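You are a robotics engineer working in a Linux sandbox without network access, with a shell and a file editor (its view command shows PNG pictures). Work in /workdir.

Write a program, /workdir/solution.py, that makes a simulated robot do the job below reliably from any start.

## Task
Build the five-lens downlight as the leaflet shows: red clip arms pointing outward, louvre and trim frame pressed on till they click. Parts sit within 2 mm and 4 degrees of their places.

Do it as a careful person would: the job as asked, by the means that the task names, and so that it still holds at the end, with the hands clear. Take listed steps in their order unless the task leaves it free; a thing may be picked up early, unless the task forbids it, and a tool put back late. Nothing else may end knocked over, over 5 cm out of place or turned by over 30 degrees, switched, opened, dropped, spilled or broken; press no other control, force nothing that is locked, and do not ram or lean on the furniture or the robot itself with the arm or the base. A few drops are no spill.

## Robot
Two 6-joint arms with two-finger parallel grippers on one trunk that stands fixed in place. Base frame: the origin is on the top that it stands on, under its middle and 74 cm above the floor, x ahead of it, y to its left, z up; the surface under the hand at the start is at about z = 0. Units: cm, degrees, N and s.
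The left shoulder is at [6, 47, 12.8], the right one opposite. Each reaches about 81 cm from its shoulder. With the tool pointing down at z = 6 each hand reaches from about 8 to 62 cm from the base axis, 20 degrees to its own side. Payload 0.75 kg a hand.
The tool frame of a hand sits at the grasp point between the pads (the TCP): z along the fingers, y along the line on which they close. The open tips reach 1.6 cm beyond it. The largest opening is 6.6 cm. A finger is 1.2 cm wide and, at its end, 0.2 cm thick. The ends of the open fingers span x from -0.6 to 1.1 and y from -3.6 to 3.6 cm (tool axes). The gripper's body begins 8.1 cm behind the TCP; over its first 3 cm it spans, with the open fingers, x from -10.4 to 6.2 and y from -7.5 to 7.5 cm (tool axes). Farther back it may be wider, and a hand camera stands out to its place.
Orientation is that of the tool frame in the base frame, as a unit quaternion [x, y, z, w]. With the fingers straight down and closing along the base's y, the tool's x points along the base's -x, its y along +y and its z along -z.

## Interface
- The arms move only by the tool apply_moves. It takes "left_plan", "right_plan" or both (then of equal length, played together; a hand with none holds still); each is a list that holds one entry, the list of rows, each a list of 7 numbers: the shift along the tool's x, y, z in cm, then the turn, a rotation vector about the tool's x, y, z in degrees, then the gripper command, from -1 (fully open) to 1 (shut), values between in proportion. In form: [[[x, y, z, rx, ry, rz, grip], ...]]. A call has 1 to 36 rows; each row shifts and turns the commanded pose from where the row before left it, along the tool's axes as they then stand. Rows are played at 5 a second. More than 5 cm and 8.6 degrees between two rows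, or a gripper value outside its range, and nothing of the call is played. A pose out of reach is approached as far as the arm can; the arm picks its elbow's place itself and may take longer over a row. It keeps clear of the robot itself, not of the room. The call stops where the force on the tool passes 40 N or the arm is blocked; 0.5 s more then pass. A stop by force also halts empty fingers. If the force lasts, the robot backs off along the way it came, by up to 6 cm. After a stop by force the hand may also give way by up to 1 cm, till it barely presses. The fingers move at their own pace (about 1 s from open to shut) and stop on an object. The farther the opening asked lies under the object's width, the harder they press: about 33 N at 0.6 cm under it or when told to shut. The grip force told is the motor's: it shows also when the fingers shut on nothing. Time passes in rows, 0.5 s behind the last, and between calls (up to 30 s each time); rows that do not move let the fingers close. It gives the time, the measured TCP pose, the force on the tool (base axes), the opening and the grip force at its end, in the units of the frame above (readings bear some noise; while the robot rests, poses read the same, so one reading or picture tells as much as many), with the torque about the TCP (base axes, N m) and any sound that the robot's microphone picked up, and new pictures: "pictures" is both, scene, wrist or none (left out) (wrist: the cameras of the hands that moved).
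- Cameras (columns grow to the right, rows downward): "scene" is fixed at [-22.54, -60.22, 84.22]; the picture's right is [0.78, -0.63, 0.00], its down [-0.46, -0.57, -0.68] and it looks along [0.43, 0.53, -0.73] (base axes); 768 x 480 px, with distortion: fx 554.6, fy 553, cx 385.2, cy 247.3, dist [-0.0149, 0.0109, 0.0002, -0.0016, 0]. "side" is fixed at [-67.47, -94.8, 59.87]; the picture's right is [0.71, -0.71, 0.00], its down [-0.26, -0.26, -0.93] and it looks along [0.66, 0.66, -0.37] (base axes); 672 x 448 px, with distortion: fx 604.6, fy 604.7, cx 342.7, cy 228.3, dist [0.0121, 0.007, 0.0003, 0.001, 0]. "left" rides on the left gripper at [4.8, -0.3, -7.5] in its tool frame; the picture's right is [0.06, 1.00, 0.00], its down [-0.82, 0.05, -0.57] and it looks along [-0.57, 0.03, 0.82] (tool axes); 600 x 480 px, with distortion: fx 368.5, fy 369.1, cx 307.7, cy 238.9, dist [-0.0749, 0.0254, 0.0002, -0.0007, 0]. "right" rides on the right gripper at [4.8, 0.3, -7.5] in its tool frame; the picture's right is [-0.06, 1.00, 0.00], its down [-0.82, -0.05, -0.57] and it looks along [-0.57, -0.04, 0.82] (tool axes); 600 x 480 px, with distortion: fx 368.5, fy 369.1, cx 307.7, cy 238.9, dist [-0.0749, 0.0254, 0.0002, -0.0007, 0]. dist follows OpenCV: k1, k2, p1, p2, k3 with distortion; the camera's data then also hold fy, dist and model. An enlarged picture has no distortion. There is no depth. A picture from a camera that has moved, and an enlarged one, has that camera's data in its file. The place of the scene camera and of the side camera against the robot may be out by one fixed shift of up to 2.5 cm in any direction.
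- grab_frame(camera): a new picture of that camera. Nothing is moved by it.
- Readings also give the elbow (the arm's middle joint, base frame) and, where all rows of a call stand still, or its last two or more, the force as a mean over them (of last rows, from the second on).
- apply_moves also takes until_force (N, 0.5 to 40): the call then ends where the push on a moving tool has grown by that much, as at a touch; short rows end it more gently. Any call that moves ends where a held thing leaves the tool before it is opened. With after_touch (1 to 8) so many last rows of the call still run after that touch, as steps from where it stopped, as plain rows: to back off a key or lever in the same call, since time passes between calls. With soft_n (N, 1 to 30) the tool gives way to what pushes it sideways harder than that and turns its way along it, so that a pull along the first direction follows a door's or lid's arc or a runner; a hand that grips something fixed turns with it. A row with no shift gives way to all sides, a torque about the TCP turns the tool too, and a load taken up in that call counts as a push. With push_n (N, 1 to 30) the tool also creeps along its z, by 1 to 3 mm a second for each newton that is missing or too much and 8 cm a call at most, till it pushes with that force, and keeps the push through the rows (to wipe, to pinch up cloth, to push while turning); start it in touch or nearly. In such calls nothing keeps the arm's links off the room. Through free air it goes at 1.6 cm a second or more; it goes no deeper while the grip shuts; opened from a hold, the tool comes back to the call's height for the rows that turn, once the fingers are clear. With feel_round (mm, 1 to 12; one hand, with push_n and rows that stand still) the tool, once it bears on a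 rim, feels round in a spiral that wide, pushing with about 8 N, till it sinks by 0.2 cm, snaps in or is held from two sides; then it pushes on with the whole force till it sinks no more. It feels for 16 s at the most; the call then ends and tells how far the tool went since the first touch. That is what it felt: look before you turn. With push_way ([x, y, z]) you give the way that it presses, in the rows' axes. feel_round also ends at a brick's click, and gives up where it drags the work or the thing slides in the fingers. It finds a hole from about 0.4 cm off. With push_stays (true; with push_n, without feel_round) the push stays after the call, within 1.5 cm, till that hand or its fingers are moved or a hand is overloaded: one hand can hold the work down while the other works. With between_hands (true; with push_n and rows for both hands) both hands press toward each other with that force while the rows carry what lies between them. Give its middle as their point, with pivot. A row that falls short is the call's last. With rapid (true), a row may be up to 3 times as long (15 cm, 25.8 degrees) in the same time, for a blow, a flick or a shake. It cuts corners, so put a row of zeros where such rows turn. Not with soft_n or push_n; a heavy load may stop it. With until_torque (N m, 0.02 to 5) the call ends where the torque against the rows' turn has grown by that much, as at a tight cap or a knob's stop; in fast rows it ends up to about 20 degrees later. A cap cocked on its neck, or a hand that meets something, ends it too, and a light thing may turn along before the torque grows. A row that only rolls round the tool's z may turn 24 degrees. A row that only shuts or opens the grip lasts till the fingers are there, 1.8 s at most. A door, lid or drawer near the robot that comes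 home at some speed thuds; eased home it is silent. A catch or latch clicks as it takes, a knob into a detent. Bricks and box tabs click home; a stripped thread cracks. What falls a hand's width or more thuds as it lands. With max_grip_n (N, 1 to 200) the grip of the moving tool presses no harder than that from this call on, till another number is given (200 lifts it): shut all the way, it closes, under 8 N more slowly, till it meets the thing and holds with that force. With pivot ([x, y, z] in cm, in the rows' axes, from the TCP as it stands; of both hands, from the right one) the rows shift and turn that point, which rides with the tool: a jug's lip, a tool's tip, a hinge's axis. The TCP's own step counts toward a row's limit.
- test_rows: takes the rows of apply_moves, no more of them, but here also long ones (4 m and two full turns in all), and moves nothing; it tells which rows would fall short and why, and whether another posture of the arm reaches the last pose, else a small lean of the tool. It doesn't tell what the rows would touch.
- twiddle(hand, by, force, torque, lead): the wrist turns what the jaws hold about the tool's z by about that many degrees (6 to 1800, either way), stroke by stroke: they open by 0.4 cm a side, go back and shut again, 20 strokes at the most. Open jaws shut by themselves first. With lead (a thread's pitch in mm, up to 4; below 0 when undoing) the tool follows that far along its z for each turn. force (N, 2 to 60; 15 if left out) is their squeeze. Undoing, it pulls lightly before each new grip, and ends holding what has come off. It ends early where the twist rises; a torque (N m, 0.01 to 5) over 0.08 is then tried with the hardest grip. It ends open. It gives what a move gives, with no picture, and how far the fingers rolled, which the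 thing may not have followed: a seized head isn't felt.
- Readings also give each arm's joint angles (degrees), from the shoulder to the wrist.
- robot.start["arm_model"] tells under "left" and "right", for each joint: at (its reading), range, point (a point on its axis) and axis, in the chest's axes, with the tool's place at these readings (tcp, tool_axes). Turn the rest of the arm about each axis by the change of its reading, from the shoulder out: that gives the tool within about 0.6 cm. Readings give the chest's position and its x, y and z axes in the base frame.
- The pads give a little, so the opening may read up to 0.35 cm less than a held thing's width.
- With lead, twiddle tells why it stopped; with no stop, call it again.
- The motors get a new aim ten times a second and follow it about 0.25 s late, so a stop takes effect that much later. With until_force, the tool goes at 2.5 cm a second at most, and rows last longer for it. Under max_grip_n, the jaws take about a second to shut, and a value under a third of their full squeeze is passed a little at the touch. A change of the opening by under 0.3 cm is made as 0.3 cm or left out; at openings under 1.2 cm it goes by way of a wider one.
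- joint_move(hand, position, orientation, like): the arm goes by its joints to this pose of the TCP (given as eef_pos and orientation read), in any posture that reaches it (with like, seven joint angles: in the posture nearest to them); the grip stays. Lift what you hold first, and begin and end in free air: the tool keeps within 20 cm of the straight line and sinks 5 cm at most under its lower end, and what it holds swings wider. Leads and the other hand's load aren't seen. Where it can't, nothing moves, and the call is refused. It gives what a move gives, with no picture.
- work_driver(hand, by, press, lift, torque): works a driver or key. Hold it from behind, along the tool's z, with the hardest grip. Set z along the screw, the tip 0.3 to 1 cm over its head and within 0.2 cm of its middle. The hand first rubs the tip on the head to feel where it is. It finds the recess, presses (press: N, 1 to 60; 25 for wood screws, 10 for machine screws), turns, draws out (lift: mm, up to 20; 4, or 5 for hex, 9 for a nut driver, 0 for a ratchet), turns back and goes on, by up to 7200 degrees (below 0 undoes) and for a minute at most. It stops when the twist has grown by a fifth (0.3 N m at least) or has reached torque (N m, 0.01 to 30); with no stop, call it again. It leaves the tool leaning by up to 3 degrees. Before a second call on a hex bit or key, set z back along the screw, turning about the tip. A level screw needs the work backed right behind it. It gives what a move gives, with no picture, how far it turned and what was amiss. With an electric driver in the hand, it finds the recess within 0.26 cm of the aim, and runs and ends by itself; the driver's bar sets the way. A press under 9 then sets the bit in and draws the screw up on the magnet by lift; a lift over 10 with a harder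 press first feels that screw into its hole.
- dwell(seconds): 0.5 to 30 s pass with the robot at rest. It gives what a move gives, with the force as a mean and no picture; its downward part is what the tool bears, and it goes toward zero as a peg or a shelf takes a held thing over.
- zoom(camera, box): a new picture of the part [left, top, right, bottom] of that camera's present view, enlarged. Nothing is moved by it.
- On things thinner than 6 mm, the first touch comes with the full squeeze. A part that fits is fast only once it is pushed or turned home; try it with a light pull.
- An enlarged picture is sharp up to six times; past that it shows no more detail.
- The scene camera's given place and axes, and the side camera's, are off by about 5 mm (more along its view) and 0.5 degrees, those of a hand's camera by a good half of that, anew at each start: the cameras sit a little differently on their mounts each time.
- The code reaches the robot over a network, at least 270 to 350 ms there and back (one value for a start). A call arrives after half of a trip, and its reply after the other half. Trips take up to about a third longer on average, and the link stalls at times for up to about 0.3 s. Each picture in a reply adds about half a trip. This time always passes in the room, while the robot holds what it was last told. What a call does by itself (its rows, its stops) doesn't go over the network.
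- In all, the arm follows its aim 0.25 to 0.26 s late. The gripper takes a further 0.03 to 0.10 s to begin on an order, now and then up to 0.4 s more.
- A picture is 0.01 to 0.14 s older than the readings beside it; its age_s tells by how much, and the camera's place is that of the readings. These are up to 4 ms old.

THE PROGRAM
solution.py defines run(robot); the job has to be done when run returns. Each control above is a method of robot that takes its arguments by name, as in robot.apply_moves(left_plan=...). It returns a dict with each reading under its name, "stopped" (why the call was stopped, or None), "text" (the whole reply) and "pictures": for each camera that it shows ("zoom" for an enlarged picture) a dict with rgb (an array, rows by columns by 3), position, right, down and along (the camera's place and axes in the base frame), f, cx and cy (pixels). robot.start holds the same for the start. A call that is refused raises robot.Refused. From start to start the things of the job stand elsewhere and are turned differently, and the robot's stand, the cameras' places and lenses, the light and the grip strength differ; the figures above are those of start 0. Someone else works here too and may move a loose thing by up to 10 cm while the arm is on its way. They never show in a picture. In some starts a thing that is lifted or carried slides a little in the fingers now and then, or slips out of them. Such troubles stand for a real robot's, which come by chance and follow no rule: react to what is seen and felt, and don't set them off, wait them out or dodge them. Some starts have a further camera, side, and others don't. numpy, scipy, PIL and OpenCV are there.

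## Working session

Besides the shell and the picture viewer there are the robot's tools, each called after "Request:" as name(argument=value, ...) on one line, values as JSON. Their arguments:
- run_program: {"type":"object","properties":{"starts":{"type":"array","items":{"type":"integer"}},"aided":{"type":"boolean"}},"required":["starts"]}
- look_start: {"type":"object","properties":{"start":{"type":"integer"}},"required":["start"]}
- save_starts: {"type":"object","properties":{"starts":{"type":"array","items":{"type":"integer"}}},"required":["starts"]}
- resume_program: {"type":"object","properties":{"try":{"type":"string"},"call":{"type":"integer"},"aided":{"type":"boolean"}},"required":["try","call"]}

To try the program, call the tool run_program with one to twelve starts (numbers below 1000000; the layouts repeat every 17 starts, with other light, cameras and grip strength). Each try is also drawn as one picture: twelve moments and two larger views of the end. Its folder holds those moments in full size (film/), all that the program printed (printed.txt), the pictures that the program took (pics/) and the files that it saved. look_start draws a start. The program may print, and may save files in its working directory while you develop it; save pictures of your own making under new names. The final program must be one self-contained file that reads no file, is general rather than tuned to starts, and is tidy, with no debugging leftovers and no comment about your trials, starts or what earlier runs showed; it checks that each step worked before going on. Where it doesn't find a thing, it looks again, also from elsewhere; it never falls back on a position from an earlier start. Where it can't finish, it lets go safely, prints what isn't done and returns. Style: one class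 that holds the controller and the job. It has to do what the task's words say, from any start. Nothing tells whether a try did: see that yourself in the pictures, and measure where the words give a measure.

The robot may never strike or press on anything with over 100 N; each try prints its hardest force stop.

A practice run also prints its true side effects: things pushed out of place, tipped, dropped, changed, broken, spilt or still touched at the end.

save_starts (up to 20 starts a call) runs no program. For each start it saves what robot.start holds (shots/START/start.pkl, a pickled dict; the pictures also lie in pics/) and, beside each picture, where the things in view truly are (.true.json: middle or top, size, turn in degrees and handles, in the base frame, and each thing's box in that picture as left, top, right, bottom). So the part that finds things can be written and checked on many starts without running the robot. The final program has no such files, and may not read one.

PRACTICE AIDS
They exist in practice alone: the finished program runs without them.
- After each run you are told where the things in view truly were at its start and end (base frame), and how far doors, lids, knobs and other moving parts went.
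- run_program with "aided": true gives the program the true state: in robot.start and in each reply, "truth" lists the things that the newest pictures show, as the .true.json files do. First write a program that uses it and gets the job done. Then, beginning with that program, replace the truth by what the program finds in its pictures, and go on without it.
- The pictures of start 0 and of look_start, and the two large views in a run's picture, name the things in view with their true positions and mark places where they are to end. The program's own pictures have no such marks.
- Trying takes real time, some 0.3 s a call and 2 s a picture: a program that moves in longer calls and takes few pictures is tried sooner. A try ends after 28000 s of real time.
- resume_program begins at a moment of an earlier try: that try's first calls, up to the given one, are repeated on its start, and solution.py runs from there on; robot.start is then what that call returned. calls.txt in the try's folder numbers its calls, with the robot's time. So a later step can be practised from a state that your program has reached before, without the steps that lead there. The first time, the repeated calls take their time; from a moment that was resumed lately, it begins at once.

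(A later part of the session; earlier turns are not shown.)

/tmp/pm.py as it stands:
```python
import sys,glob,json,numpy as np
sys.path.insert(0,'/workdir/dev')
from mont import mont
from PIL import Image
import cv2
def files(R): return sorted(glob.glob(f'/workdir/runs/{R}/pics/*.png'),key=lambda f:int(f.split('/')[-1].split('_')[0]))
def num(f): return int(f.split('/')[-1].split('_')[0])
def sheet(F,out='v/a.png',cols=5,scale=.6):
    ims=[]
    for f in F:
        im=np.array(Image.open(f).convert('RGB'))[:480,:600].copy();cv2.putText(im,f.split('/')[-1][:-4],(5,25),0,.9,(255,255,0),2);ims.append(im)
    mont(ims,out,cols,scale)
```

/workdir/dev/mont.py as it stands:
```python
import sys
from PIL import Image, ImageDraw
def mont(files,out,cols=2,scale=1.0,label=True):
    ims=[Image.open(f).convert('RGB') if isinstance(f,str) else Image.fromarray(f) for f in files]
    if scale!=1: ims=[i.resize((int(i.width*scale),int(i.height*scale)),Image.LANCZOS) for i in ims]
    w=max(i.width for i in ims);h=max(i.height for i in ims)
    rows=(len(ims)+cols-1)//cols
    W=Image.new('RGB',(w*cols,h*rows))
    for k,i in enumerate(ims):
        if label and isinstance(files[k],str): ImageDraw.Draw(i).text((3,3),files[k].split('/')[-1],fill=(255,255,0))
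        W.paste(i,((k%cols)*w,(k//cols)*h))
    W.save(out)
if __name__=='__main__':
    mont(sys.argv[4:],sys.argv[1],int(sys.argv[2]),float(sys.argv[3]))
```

Request:
run_program(starts=[236,237,238,239,240,241])

```text
start 236: the program ran to its end; ended at 2170 s after 1179 calls; force stops 0; side effects: none; picture: runs/052_start236/film.png
truly, at the start (base frame, cm): narrow downlight body middle [25.0, -3.9, 1.4], turned 156.0 degrees; wide led board middle [26.5, 24.2, 1.7], turned -90.0 degrees; lens carrier middle [9.9, -24.2, 0.7], turned 12.0 degrees; cone lens middle [47.5, 21.0, 0.8], turned -167.0 degrees; cone lens middle [10.3, 19.7, 0.8], turned 42.0 degrees; cone lens middle [24.1, 7.7, 0.8], turned 159.0 degrees; cone lens middle [39.8, 31.9, 0.8], turned -169.0 degrees; cone lens middle [39.1, -5.3, 0.8], turned -90.0 degrees; spring clip middle [14.6, 11.5, 0.3], turned -117.0 degrees; spring clip middle [8.1, 24.6, 0.3], turned 176.0 degrees; glare louvre middle [7.9, -15.2, 1.3], turned 171.0 degrees; trim frame middle [31.4, -23.1, 0.6], turned 117.0 degrees; leaflet middle [54.5, -5.1, 13.3], turned -85.0 degrees; kitting board middle [26.5, 24.2, 1.0], turned -90.0 degrees
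truly, at the end (base frame, cm): narrow downlight body middle [24.7, -4.5, 1.4], turned 153.0 degrees; wide led board middle [24.6, -4.6, 2.0], turned 154.0 degrees; lens carrier middle [24.8, -4.5, 2.7], turned 153.0 degrees; cone lens middle [29.6, -6.9, 3.1], turned -179.0 degrees; cone lens middle [20.0, -2.1, 3.1], turned 18.0 degrees; cone lens middle [27.2, -5.8, 3.1], turned 72.0 degrees; cone lens middle [24.8, -4.5, 3.1], turned 36.0 degrees; cone lens middle [22.4, -3.3, 3.1], turned 163.0 degrees; spring clip middle [33.2, -8.7, 2.0], turned -27.0 degrees; spring clip middle [16.3, -0.3, 2.0], turned 153.0 degrees; glare louvre middle [24.7, -4.5, 4.1], turned 153.0 degrees; trim frame middle [24.7, -4.5, 5.1], turned -27.0 degrees; kitting board middle [26.5, 24.2, 1.0], turned -90.0 degrees
Setback: the clip did not go in.
Setback: the clip did not go in.
Setback: the clip did not go in.
Setback: the louvre is not in the fingers.
Setback: there is no way to set the louvre down.
Setback: the arm was stopped.
Setback: the arm was stopped.
Setback: a clip does not sit right.
Setback: the trim is not where it was.
The downlight is built.

start 237: the program ran to its end; ended at 1636 s after 879 calls; force stops 0; side effects: none; picture: runs/052_start237/film.png
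truly, at the start (base frame, cm): narrow downlight body middle [21.8, -4.6, 1.4], turned -82.0 degrees; wide led board middle [21.8, 23.1, 1.7], turned -86.0 degrees; lens carrier middle [9.7, -15.9, 0.7], turned 173.0 degrees; cone lens middle [31.3, 3.1, 0.8], turned -138.0 degrees; cone lens middle [28.2, -1.8, 0.8], turned 23.0 degrees; cone lens middle [32.9, 42.5, 0.8], turned -63.0 degrees; cone lens middle [14.2, 12.6, 1.4], turned -126.0 degrees; cone lens middle [48.1, 26.3, 0.8], turned -166.0 degrees; spring clip middle [13.6, -2.1, 0.3], turned -40.0 degrees; spring clip middle [24.0, 40.7, 0.3], turned 69.0 degrees; glare louvre middle [37.2, -36.7, 1.3], turned 96.0 degrees; trim frame middle [35.3, -13.5, 0.6], turned 105.0 degrees; leaflet middle [55.6, -2.1, 13.3], turned -89.0 degrees; kitting board middle [21.8, 23.1, 1.0], turned -86.0 degrees
truly, at the end (base frame, cm): narrow downlight body middle [25.0, -3.4, 1.4], turned 94.0 degrees; wide led board middle [25.1, -3.3, 2.0], turned -86.0 degrees; lens carrier middle [25.0, -3.4, 2.7], turned -86.0 degrees; cone lens middle [24.7, 2.0, 3.1], turned -39.0 degrees; cone lens middle [24.8, -0.7, 3.1], turned 13.0 degrees; cone lens middle [25.0, -3.3, 3.1], turned 49.0 degrees; cone lens middle [25.3, -8.7, 3.1], turned -41.0 degrees; cone lens middle [25.1, -6.1, 3.1], turned 105.0 degrees; spring clip middle [25.6, -12.8, 2.0], turned -86.0 degrees; spring clip middle [24.3, 6.1, 2.0], turned 94.0 degrees; glare louvre middle [25.0, -3.4, 4.1], turned 94.0 degrees; trim frame middle [25.0, -3.4, 5.1], turned -86.0 degrees; kitting board middle [21.8, 23.1, 1.0], turned -86.0 degrees
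Setback: the board did not go in.
Setback: the board did not go in.
Setback: the board did not go in.
The downlight is built.

start 238: the program ran to its end; ended at 1539 s after 894 calls; force stops 0; side effects: none; picture: runs/052_start238/film.png
truly, at the start (base frame, cm): narrow downlight body middle [19.3, -1.9, 1.4], turned -176.0 degrees; wide led board middle [21.5, 24.2, 1.7], turned -90.0 degrees; lens carrier middle [-2.5, -23.9, 0.7], turned 152.0 degrees; cone lens middle [33.3, 24.7, 0.8], turned -153.0 degrees; cone lens middle [7.9, 21.8, 0.8], turned -21.0 degrees; cone lens middle [14.9, 16.2, 1.4], turned 179.0 degrees; cone lens middle [9.2, 16.6, 0.8], turned -97.0 degrees; cone lens middle [35.4, -5.0, 0.8], turned -3.0 degrees; spring clip middle [31.1, 44.5, 0.3], turned 49.0 degrees; spring clip middle [30.6, 14.2, 1.1], turned 173.0 degrees; glare louvre middle [9.2, -9.7, 1.3], turned -2.0 degrees; trim frame middle [25.9, -16.0, 0.6], turned -78.0 degrees; leaflet middle [51.2, -1.3, 13.3], turned -92.0 degrees; kitting board middle [21.5, 24.2, 1.0], turned -90.0 degrees
truly, at the end (base frame, cm): narrow downlight body middle [28.2, 2.2, 1.4], turned 32.0 degrees; wide led board middle [28.2, 2.2, 2.0], turned -148.0 degrees; lens carrier middle [28.2, 2.2, 2.7], turned 33.0 degrees; cone lens middle [28.2, 2.2, 3.1], turned -66.0 degrees; cone lens middle [23.7, -0.7, 3.1], turned 24.0 degrees; cone lens middle [30.4, 3.7, 3.1], turned -147.0 degrees; cone lens middle [32.7, 5.1, 3.1], turned 113.0 degrees; cone lens middle [25.9, 0.8, 3.1], turned -66.0 degrees; spring clip middle [20.2, -2.8, 2.0], turned -148.0 degrees; spring clip middle [36.1, 7.3, 2.0], turned 32.0 degrees; glare louvre middle [28.2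, 2.2, 4.1], turned 32.0 degrees; trim frame middle [28.2, 2.2, 5.1], turned -147.0 degrees; kitting board middle [21.5, 24.2, 1.0], turned -90.0 degrees
Setback: there is no way to the carrier.
The downlight is built.

start 239: the program ran to its end; ended at 1723 s after 946 calls; force stops 0; side effects: none; picture: runs/052_start239/film.png
truly, at the start (base frame, cm): narrow downlight body middle [38.1, -5.3, 1.4], turned 128.0 degrees; wide led board middle [32.4, 21.2, 1.7], turned -88.0 degrees; lens carrier middle [18.8, -1.6, 0.7], turned -71.0 degrees; cone lens middle [21.3, 19.3, 0.8], turned -7.0 degrees; cone lens middle [27.2, 38.5, 0.8], turned -123.0 degrees; cone lens middle [45.6, 34.4, 0.8], turned 12.0 degrees; cone lens middle [24.8, 25.8, 1.4], turned -139.0 degrees; cone lens middle [28.2, 0.1, 0.8], turned 175.0 degrees; spring clip middle [16.8, 19.9, 0.3], turned 99.0 degrees; spring clip middle [41.8, 12.8, 1.1], turned -175.0 degrees; glare louvre middle [34.1, -24.4, 1.3], turned 179.0 degrees; trim frame middle [35.0, -43.1, 0.6], turned 70.0 degrees; leaflet middle [60.5, -5.2, 13.3], turned -90.0 degrees; kitting board middle [32.4, 21.2, 1.0], turned -88.0 degrees
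truly, at the end (base frame, cm): narrow downlight body middle [30.4, -3.7, 1.4], turned -62.0 degrees; wide led board middle [30.3, -3.8, 2.0], turned -62.0 degrees; lens carrier middle [30.4, -3.7, 2.7], turned -62.0 degrees; cone lens middle [27.9, 1.1, 3.1], turned -35.0 degrees; cone lens middle [30.4, -3.7, 3.1], turned 20.0 degrees; cone lens middle [32.9, -8.5, 3.1], turned -17.0 degrees; cone lens middle [29.1, -1.3, 3.1], turned -29.0 degrees; spring clip middle [34.8, -12.0, 2.0], turned -62.0 degrees; spring clip middle [26.0, 4.7, 2.0], turned 118.0 degrees; glare louvre middle [30.4, -3.7, 4.1], turned 117.0 degrees; trim frame middle [30.4, -3.7, 5.1], turned 117.0 degrees; kitting board middle [32.4, 21.2, 1.0], turned -88.0 degrees
Setback: the carrier did not go in.
Setback: the lens did not go in.
Setback: the lens did not go in.
Setback: the lens is not where it was.
The downlight is built.

start 240: the program ran to its end; ended at 3343 s after 1627 calls; force stops 0; side effects: none; picture: runs/052_start240/film.png
truly, at the start (base frame, cm): narrow downlight body middle [15.1, 2.0, 1.4], turned -94.0 degrees; wide led board middle [16.5, 24.2, 1.7], turned -90.0 degrees; lens carrier middle [18.3, -16.0, 0.7], turned 61.0 degrees; cone lens middle [18.1, 36.0, 0.9], turned -165.0 degrees; cone lens middle [29.3, 19.0, 0.8], turned 142.0 degrees; cone lens middle [35.6, 30.4, 0.8], turned 46.0 degrees; cone lens middle [7.5, 0.8, 0.8], turned 128.0 degrees; cone lens middle [-9.4, 3.7, 0.8], turned 120.0 degrees; spring clip middle [21.7, -4.7, 0.3], turned 12.0 degrees; spring clip middle [31.1, 1.1, 0.3], turned -15.0 degrees; glare louvre middle [-9.7, -12.5, 1.3], turned -121.0 degrees; trim frame middle [34.6, -28.9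, 0.6], turned 27.0 degrees; kitting board middle [16.5, 24.2, 1.0], turned -90.0 degrees
truly, at the end (base frame, cm): narrow downlight body middle [27.9, -3.2, 1.4], turned 104.0 degrees; wide led board middle [27.8, -3.3, 2.0], turned 104.0 degrees; lens carrier middle [27.8, -3.2, 2.7], turned 104.0 degrees; cone lens middle [28.4, -5.9, 3.1], turned 40.0 degrees; cone lens middle [26.5, 2.0, 3.1], turned 146.0 degrees; cone lens middle [27.2, -0.6, 3.1], turned 167.0 degrees; cone lens middle [27.9, -3.2, 3.1], turned -139.0 degrees; cone lens middle [-9.4, 3.7, 0.8], turned 120.0 degrees; spring clip middle [21.3, -21.6, 0.3], turned -99.0 degrees; spring clip middle [27.8, -20.0, 0.3], turned 82.0 degrees; glare louvre middle [-9.7, -12.5, 1.3], turned -121.0 degrees; trim frame middle [34.6, -28.9, 0.6], turned 27.0 degrees; kitting board middle [16.6, 24.1, 1.0], turned -90.0 degrees
Setback: no grasp of the board lets it be fitted.
Setback: no grasp of the board lets it be fitted.
Setback: no grasp of the board lets it be fitted.
Setback: no grasp of the board lets it be fitted.
Setback: the lens is not where it was.
Setback: the lens is not where it was.
Setback: the lens is not where it was.
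Setback: no lens was found.
Setback: the lens is not where it was.
Setback: the lens is not where it was.
Setback: the lens is not where it was.
Setback: the lens is not where it was.
Setback: the lens is not where it was.
Setback: the lens is not where it was.
Not done: lens, clip, clip, louvre, trim

start 241: the program ran to its end; ended at 1242 s after 706 calls; force stops 0; side effects: none; picture: runs/052_start241/film.png
truly, at the start (base frame, cm): narrow downlight body middle [18.1, 2.6, 1.4], turned -91.0 degrees; wide led board middle [32.0, 25.4, 1.7], turned -88.0 degrees; lens carrier middle [33.8, -6.6, 0.7], turned -38.0 degrees; cone lens middle [23.7, 33.4, 1.4], turned -40.0 degrees; cone lens middle [41.7, 15.3, 1.0], turned -11.0 degrees; cone lens middle [16.8, 25.8, 0.8], turned 16.0 degrees; cone lens middle [23.2, 0.7, 0.8], turned -36.0 degrees; cone lens middle [44.2, 4.0, 0.8], turned -170.0 degrees; spring clip middle [7.9, 12.0, 0.3], turned 7.0 degrees; spring clip middle [46.1, 14.1, 0.3], turned 140.0 degrees; glare louvre middle [24.0, -31.5, 1.3], turned -88.0 degrees; trim frame middle [40.7, -27.3, 0.6], turned 93.0 degrees; kitting board middle [32.0, 25.4, 1.0], turned -88.0 degrees; leaflet middle [61.0, -1.3, 13.3], turned -88.0 degrees
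truly, at the end (base frame, cm): narrow downlight body middle [30.1, 9.2, 1.4], turned 180.0 degrees; wide led board middle [30.0, 9.3, 2.0], turned 0.0 degrees; lens carrier middle [30.1, 9.2, 2.7], turned 0.0 degrees; cone lens middle [27.4, 9.2, 3.1], turned 170.0 degrees; cone lens middle [24.7, 9.3, 3.1], turned -171.0 degrees; cone lens middle [30.0, 9.2, 3.1], turned -81.0 degrees; cone lens middle [35.4, 9.2, 3.1], turned -119.0 degrees; cone lens middle [32.8, 9.2, 3.1], turned -153.0 degrees; spring clip middle [20.6, 9.2, 2.0], turned 180.0 degrees; spring clip middle [39.5, 9.2, 2.0], turned 0.0 degrees; glare louvre middle [30.1, 9.2, 4.1], turned 0.0 degrees; trim frame middle [30.1, 9.2, 5.1], turned 180.0 degrees; kitting board middle [32.0, 25.4, 1.0], turned -88.0 degrees
The downlight is built.
```

```bash
cd /workdir; cmp solution.py /tmp/final_052.py && echo "solution.py is the build that ran 236-241"; ls -d --full-time -l runs/052_*; python3 - <<'E'
exec(open('/tmp/pm.py').read())
F=[f for f in files('052_start239') if 'scene' not in f and 'side' not in f]
sheet(F[-45:-15],'v/a.png',6,.5)
E
```

```text
solution.py is the build that ran 236-241
drwxr-xr-x 4 agent agent 4096 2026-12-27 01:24:43.386569654 +0000 runs/052_start236
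drwxr-xr-x 4 agent agent 4096 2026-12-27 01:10:11.370608815 +0000 runs/052_start237
drwxr-xr-x 4 agent agent 4096 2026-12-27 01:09:27.374610791 +0000 runs/052_start238
drwxr-xr-x 4 agent agent 4096 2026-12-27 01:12:17.090603169 +0000 runs/052_start239
drwxr-xr-x 4 agent agent 4096 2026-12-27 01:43:07.194520083 +0000 runs/052_start240
drwxr-xr-x 4 agent agent 4096 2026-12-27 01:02:29.562629554 +0000 runs/052_start241
```

View /workdir/v/a.png

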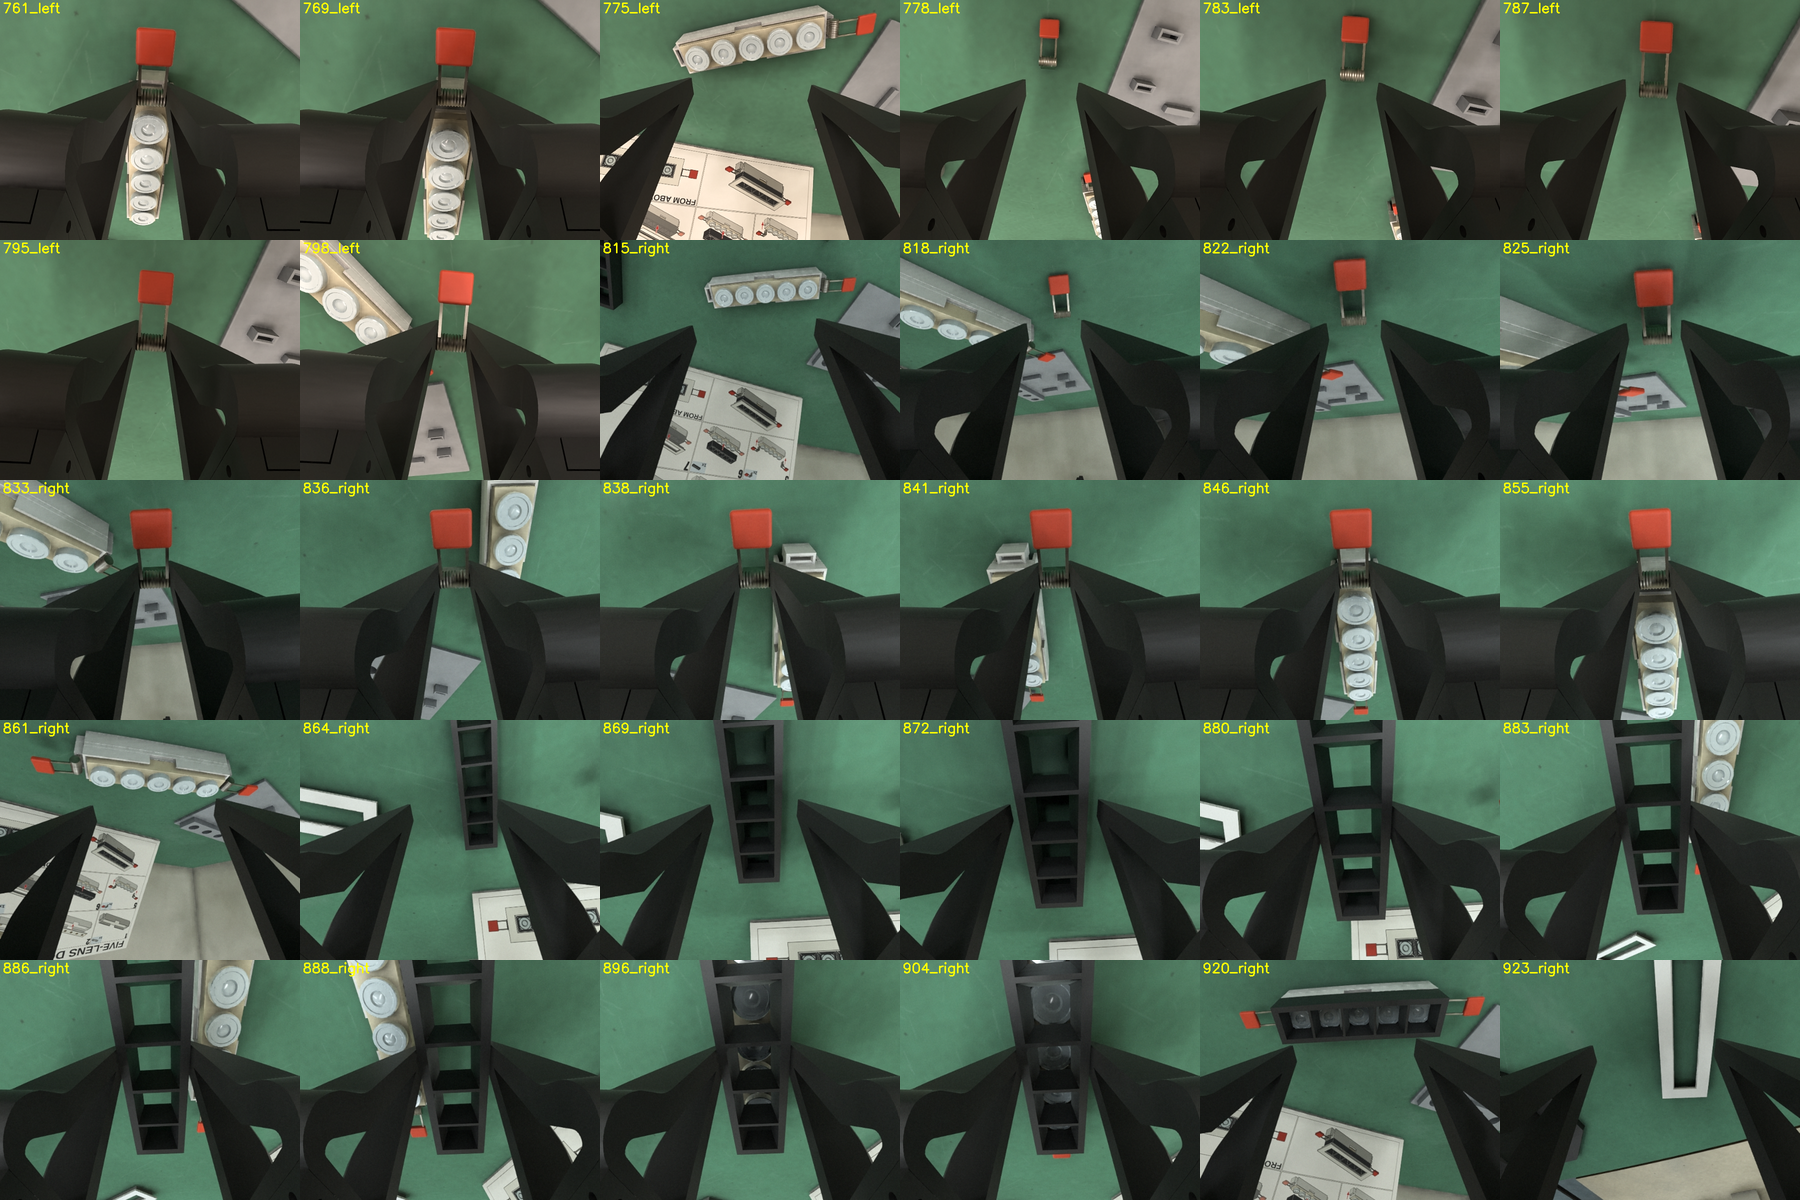

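Request:
run_program(starts=[242,243,244,245])

```text
start 242: the program ran to its end; ended at 1441 s after 800 calls; force stops 0; side effects: none; picture: runs/053_start242/film.png
truly, at the start (base frame, cm): narrow downlight body middle [17.0, -4.3, 1.4], turned -173.0 degrees; wide led board middle [26.5, 24.2, 1.7], turned -90.0 degrees; lens carrier middle [35.9, -5.8, 0.7], turned 176.0 degrees; cone lens middle [20.7, 40.4, 0.8], turned 122.0 degrees; cone lens middle [41.4, 17.1, 0.8], turned 102.0 degrees; cone lens middle [31.3, 3.7, 0.8], turned -165.0 degrees; cone lens middle [45.2, 33.5, 0.8], turned 57.0 degrees; cone lens middle [10.4, 31.8, 0.8], turned -32.0 degrees; spring clip middle [41.2, 27.9, 0.3], turned -135.0 degrees; spring clip middle [22.2, 10.7, 0.3], turned 29.0 degrees; glare louvre middle [3.1, -22.8, 1.3], turned 103.0 degrees; trim frame middle [34.2, -31.7, 0.6], turned -23.0 degrees; kitting board middle [26.5, 24.2, 1.0], turned -90.0 degrees
truly, at the end (base frame, cm): narrow downlight body middle [30.5, 6.3, 1.4], turned 15.0 degrees; wide led board middle [30.5, 6.4, 2.0], turned -165.0 degrees; lens carrier middle [30.5, 6.2, 2.7], turned -165.0 degrees; cone lens middle [33.1, 6.9, 3.1], turned 146.0 degrees; cone lens middle [25.3, 4.8, 3.1], turned -170.0 degrees; cone lens middle [30.5, 6.2, 3.1], turned 64.0 degrees; cone lens middle [27.9, 5.5, 3.1], turned -11.0 degrees; cone lens middle [35.8, 7.6, 3.1], turned -135.0 degrees; spring clip middle [39.7, 8.8, 2.0], turned 15.0 degrees; spring clip middle [21.4, 3.8, 2.0], turned -165.0 degrees; glare louvre middle [30.5, 6.3, 4.1], turned -165.0 degrees; trim frame middle [30.5, 6.3, 5.1], turned -165.0 degrees; kitting board middle [26.5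, 24.2, 1.0], turned -90.0 degrees
The downlight is built.

start 243: the program ran to its end; ended at 1466 s after 806 calls; force stops 0; side effects: none; picture: runs/053_start243/film.png
truly, at the start (base frame, cm): narrow downlight body middle [36.3, 4.6, 1.4], turned 92.0 degrees; wide led board middle [26.5, 29.2, 1.7], turned -90.0 degrees; lens carrier middle [20.8, 6.6, 0.7], turned -39.0 degrees; cone lens middle [17.3, 38.6, 0.9], turned -76.0 degrees; cone lens middle [39.3, 40.7, 0.8], turned -8.0 degrees; cone lens middle [19.8, 44.6, 0.8], turned 114.0 degrees; cone lens middle [1.7, 17.4, 0.8], turned -9.0 degrees; cone lens middle [8.1, 10.8, 0.8], turned 147.0 degrees; spring clip middle [42.3, 30.0, 0.3], turned 99.0 degrees; spring clip middle [9.6, 18.1, 0.3], turned -49.0 degrees; glare louvre middle [15.5, -21.0, 1.3], turned -23.0 degrees; trim frame middle [36.7, -31.6, 0.6], turned -75.0 degrees; kitting board middle [26.5, 29.2, 1.0], turned -90.0 degrees
truly, at the end (base frame, cm): narrow downlight body middle [30.7, 0.3, 1.4], turned -121.0 degrees; wide led board middle [30.8, 0.3, 2.0], turned 59.0 degrees; lens carrier middle [30.7, 0.3, 2.7], turned -121.0 degrees; cone lens middle [27.9, -4.3, 3.1], turned 58.0 degrees; cone lens middle [33.5, 5.0, 3.1], turned -94.0 degrees; cone lens middle [32.0, 2.6, 3.1], turned 177.0 degrees; cone lens middle [30.7, 0.3, 3.1], turned 14.0 degrees; cone lens middle [29.3, -2.0, 3.1], turned -166.0 degrees; spring clip middle [35.5, 8.4, 2.0], turned 59.0 degrees; spring clip middle [25.8, -7.8, 2.0], turned -121.0 degrees; glare louvre middle [30.7, 0.3, 4.1], turned -122.0 degrees; trim frame middle [30.7, 0.3, 5.1], turned -122.0 degrees; kitting board middle [26.5, 29.2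, 1.0], turned -90.0 degrees
The downlight is built.

start 244: the program ran to its end; ended at 1507 s after 830 calls; force stops 0; side effects: none; picture: runs/053_start244/film.png
truly, at the start (base frame, cm): narrow downlight body middle [34.6, -6.4, 1.4], turned 89.0 degrees; wide led board middle [30.6, 25.5, 1.7], turned -94.0 degrees; lens carrier middle [13.9, -18.5, 0.7], turned 85.0 degrees; cone lens middle [44.8, 28.4, 0.8], turned 53.0 degrees; cone lens middle [47.7, 8.6, 0.8], turned -32.0 degrees; cone lens middle [25.4, 36.4, 1.4], turned 156.0 degrees; cone lens middle [24.7, 3.2, 0.8], turned 34.0 degrees; cone lens middle [14.7, -1.6, 0.8], turned 9.0 degrees; spring clip middle [2.7, 12.5, 0.3], turned 163.0 degrees; spring clip middle [44.3, 21.1, 0.3], turned 83.0 degrees; glare louvre middle [40.8, -12.1, 1.3], turned 95.0 degrees; trim frame middle [38.5, -29.9, 0.6], turned 13.0 degrees; kitting board middle [30.6, 25.5, 1.0], turned -94.0 degrees; leaflet middle [61.3, -0.9, 13.3], turned -91.0 degrees
truly, at the end (base frame, cm): narrow downlight body middle [32.6, -1.2, 1.4], turned -120.0 degrees; wide led board middle [32.7, -1.2, 2.0], turned 61.0 degrees; lens carrier middle [32.6, -1.2, 2.7], turned 61.0 degrees; cone lens middle [35.3, 3.5, 3.1], turned -71.0 degrees; cone lens middle [34.0, 1.1, 3.1], turned -93.0 degrees; cone lens middle [31.3, -3.6, 3.1], turned -112.0 degrees; cone lens middle [32.6, -1.3, 3.1], turned 98.0 degrees; cone lens middle [30.0, -6.0, 3.1], turned 70.0 degrees; spring clip middle [27.9, -9.4, 2.0], turned -120.0 degrees; spring clip middle [37.3, 7.0, 2.0], turned 60.0 degrees; glare louvre middle [32.6, -1.2, 4.1], turned 61.0 degrees; trim frame middle [32.6, -1.2, 5.1], turned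 61.0 degrees; kitting board middle [30.6, 25.5, 1.0], turned -94.0 degrees
The downlight is built.

start 245: the program ran to its end; ended at 1418 s after 775 calls; force stops 0; side effects: none; picture: runs/053_start245/film.png
truly, at the start (base frame, cm): narrow downlight body middle [30.4, 0.9, 1.4], turned -119.0 degrees; wide led board middle [31.3, 21.9, 1.7], turned -91.0 degrees; lens carrier middle [10.2, -7.4, 0.7], turned 69.0 degrees; cone lens middle [45.0, 22.9, 0.8], turned 170.0 degrees; cone lens middle [25.9, 28.8, 1.4], turned 90.0 degrees; cone lens middle [16.1, 24.6, 0.8], turned 43.0 degrees; cone lens middle [50.7, 27.6, 0.8], turned 101.0 degrees; cone lens middle [29.2, 12.1, 1.4], turned 0.0 degrees; spring clip middle [16.7, 7.6, 0.3], turned 161.0 degrees; spring clip middle [14.8, 29.0, 0.3], turned -9.0 degrees; glare louvre middle [34.1, -29.3, 1.3], turned 70.0 degrees; trim frame middle [42.5, -9.9, 0.6], turned 72.0 degrees; kitting board middle [31.3, 21.9, 1.0], turned -91.0 degrees; leaflet middle [59.9, 0.5, 13.3], turned -91.0 degrees
truly, at the end (base frame, cm): narrow downlight body middle [28.0, 0.4, 1.4], turned 44.0 degrees; wide led board middle [28.0, 0.4, 2.0], turned -136.0 degrees; lens carrier middle [27.9, 0.4, 2.7], turned 44.0 degrees; cone lens middle [31.8, 4.1, 3.1], turned -73.0 degrees; cone lens middle [24.1, -3.4, 3.1], turned 164.0 degrees; cone lens middle [26.0, -1.5, 3.1], turned 162.0 degrees; cone lens middle [28.0, 0.4, 3.1], turned -142.0 degrees; cone lens middle [29.9, 2.3, 3.1], turned -79.0 degrees; spring clip middle [21.1, -6.2, 2.0], turned -136.0 degrees; spring clip middle [34.8, 6.9, 2.0], turned 44.0 degrees; glare louvre middle [28.0, 0.4, 4.1], turned -136.0 degrees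; trim frame middle [28.0, 0.4, 5.1], turned 44.0 degrees; kitting board middle [31.3, 21.9, 1.0], turned -91.0 degrees
Setback: the arm was stopped.
Setback: the carrier is not where it was.
Setback: the carrier cannot be gripped as planned.
The downlight is built.
```

```bash
cd /workdir; cmp solution.py runs/053_start245/solution.py && cmp solution.py runs/052_start236/solution.py && echo "same file as in all ten tries"; grep -n -i -E "open\(|truth|pickle|self\.log|start [0-9]" solution.py; python3 - <<'E'
exec(open('/tmp/pm.py').read())
F=files('052_start236')
sheet(F[-78:-30],'v/a.png',8,.38)
F=files('052_start240')
sheet(F[-60::2],'v/b.png',6,.5)
E
```

```text
same file as in all ten tries
```

View /workdir/v/a.png

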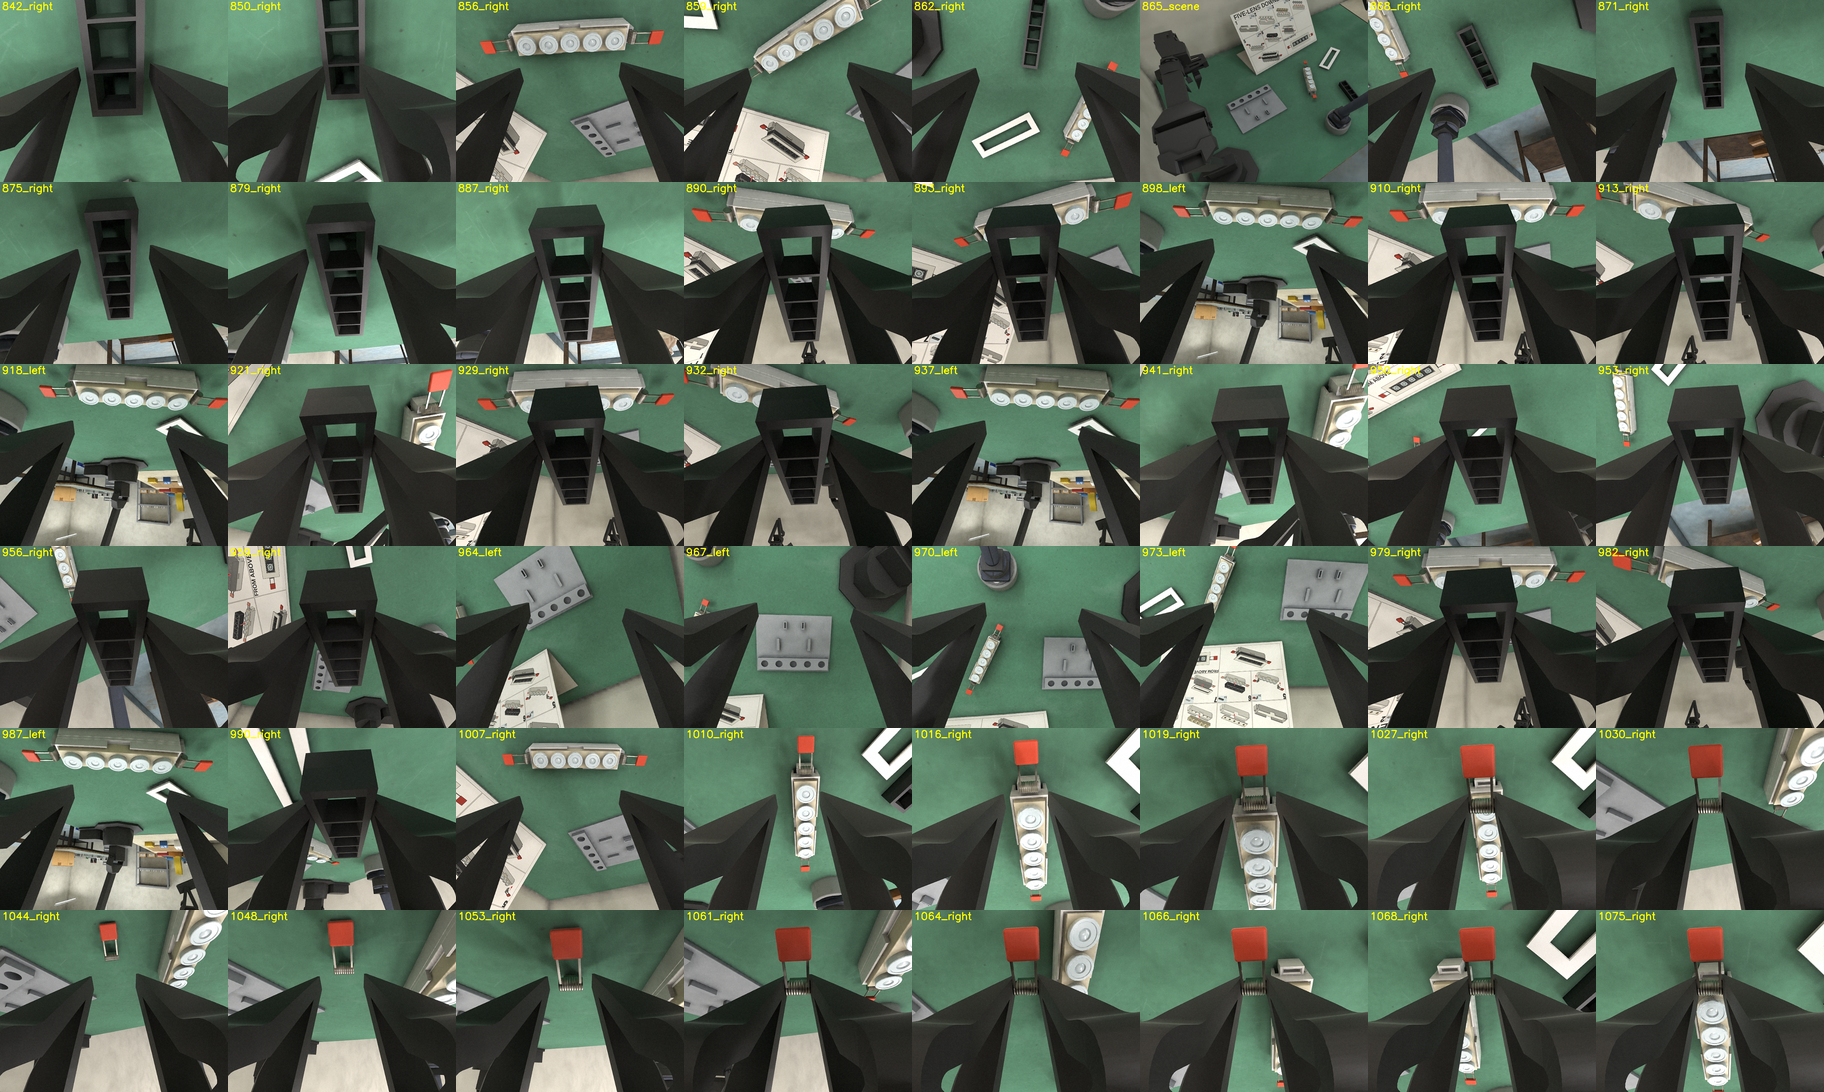

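View /workdir/runs/052_start240/film.png

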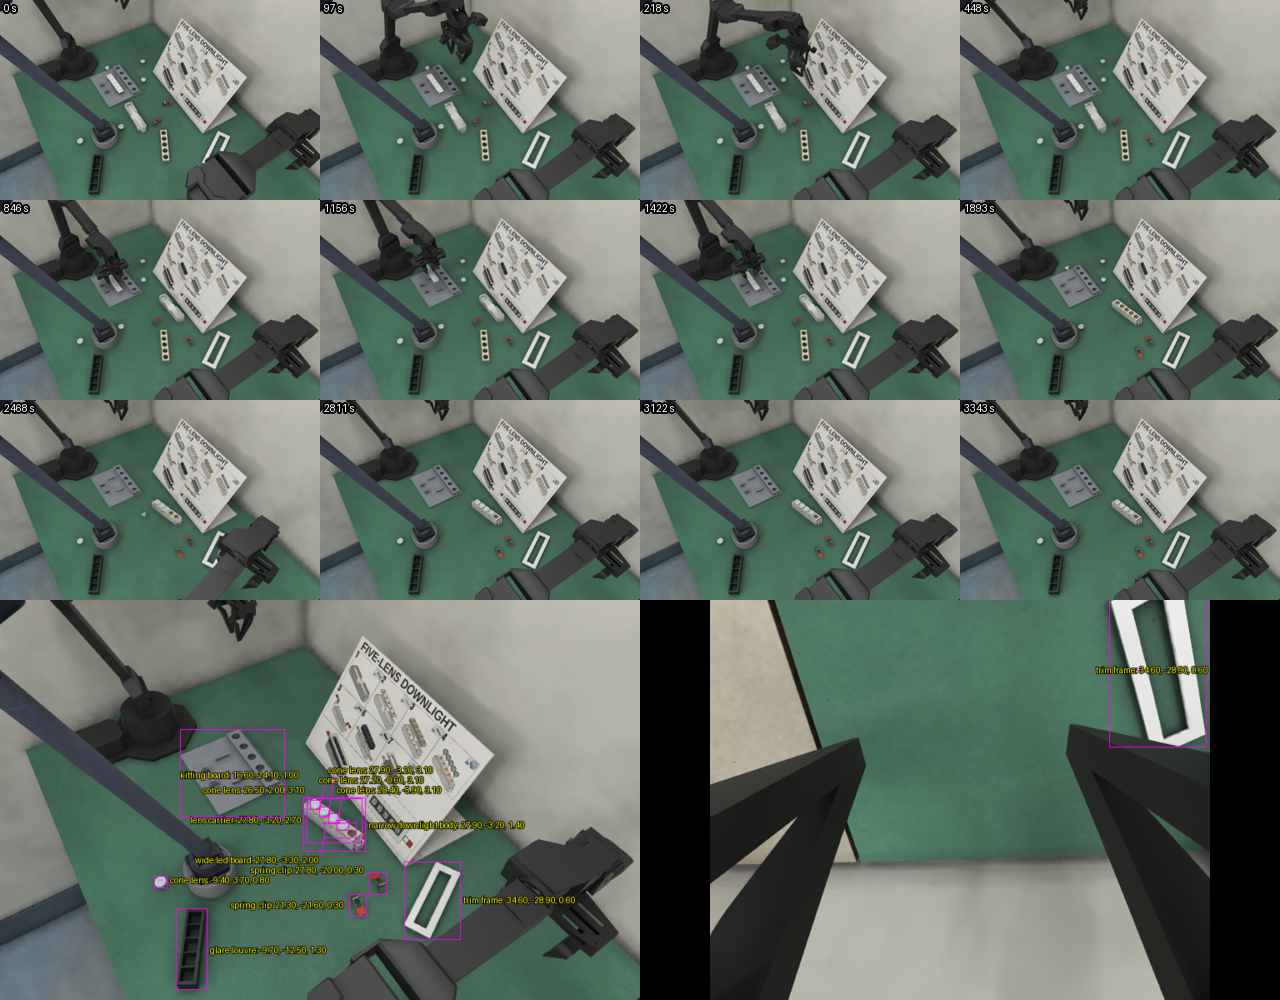

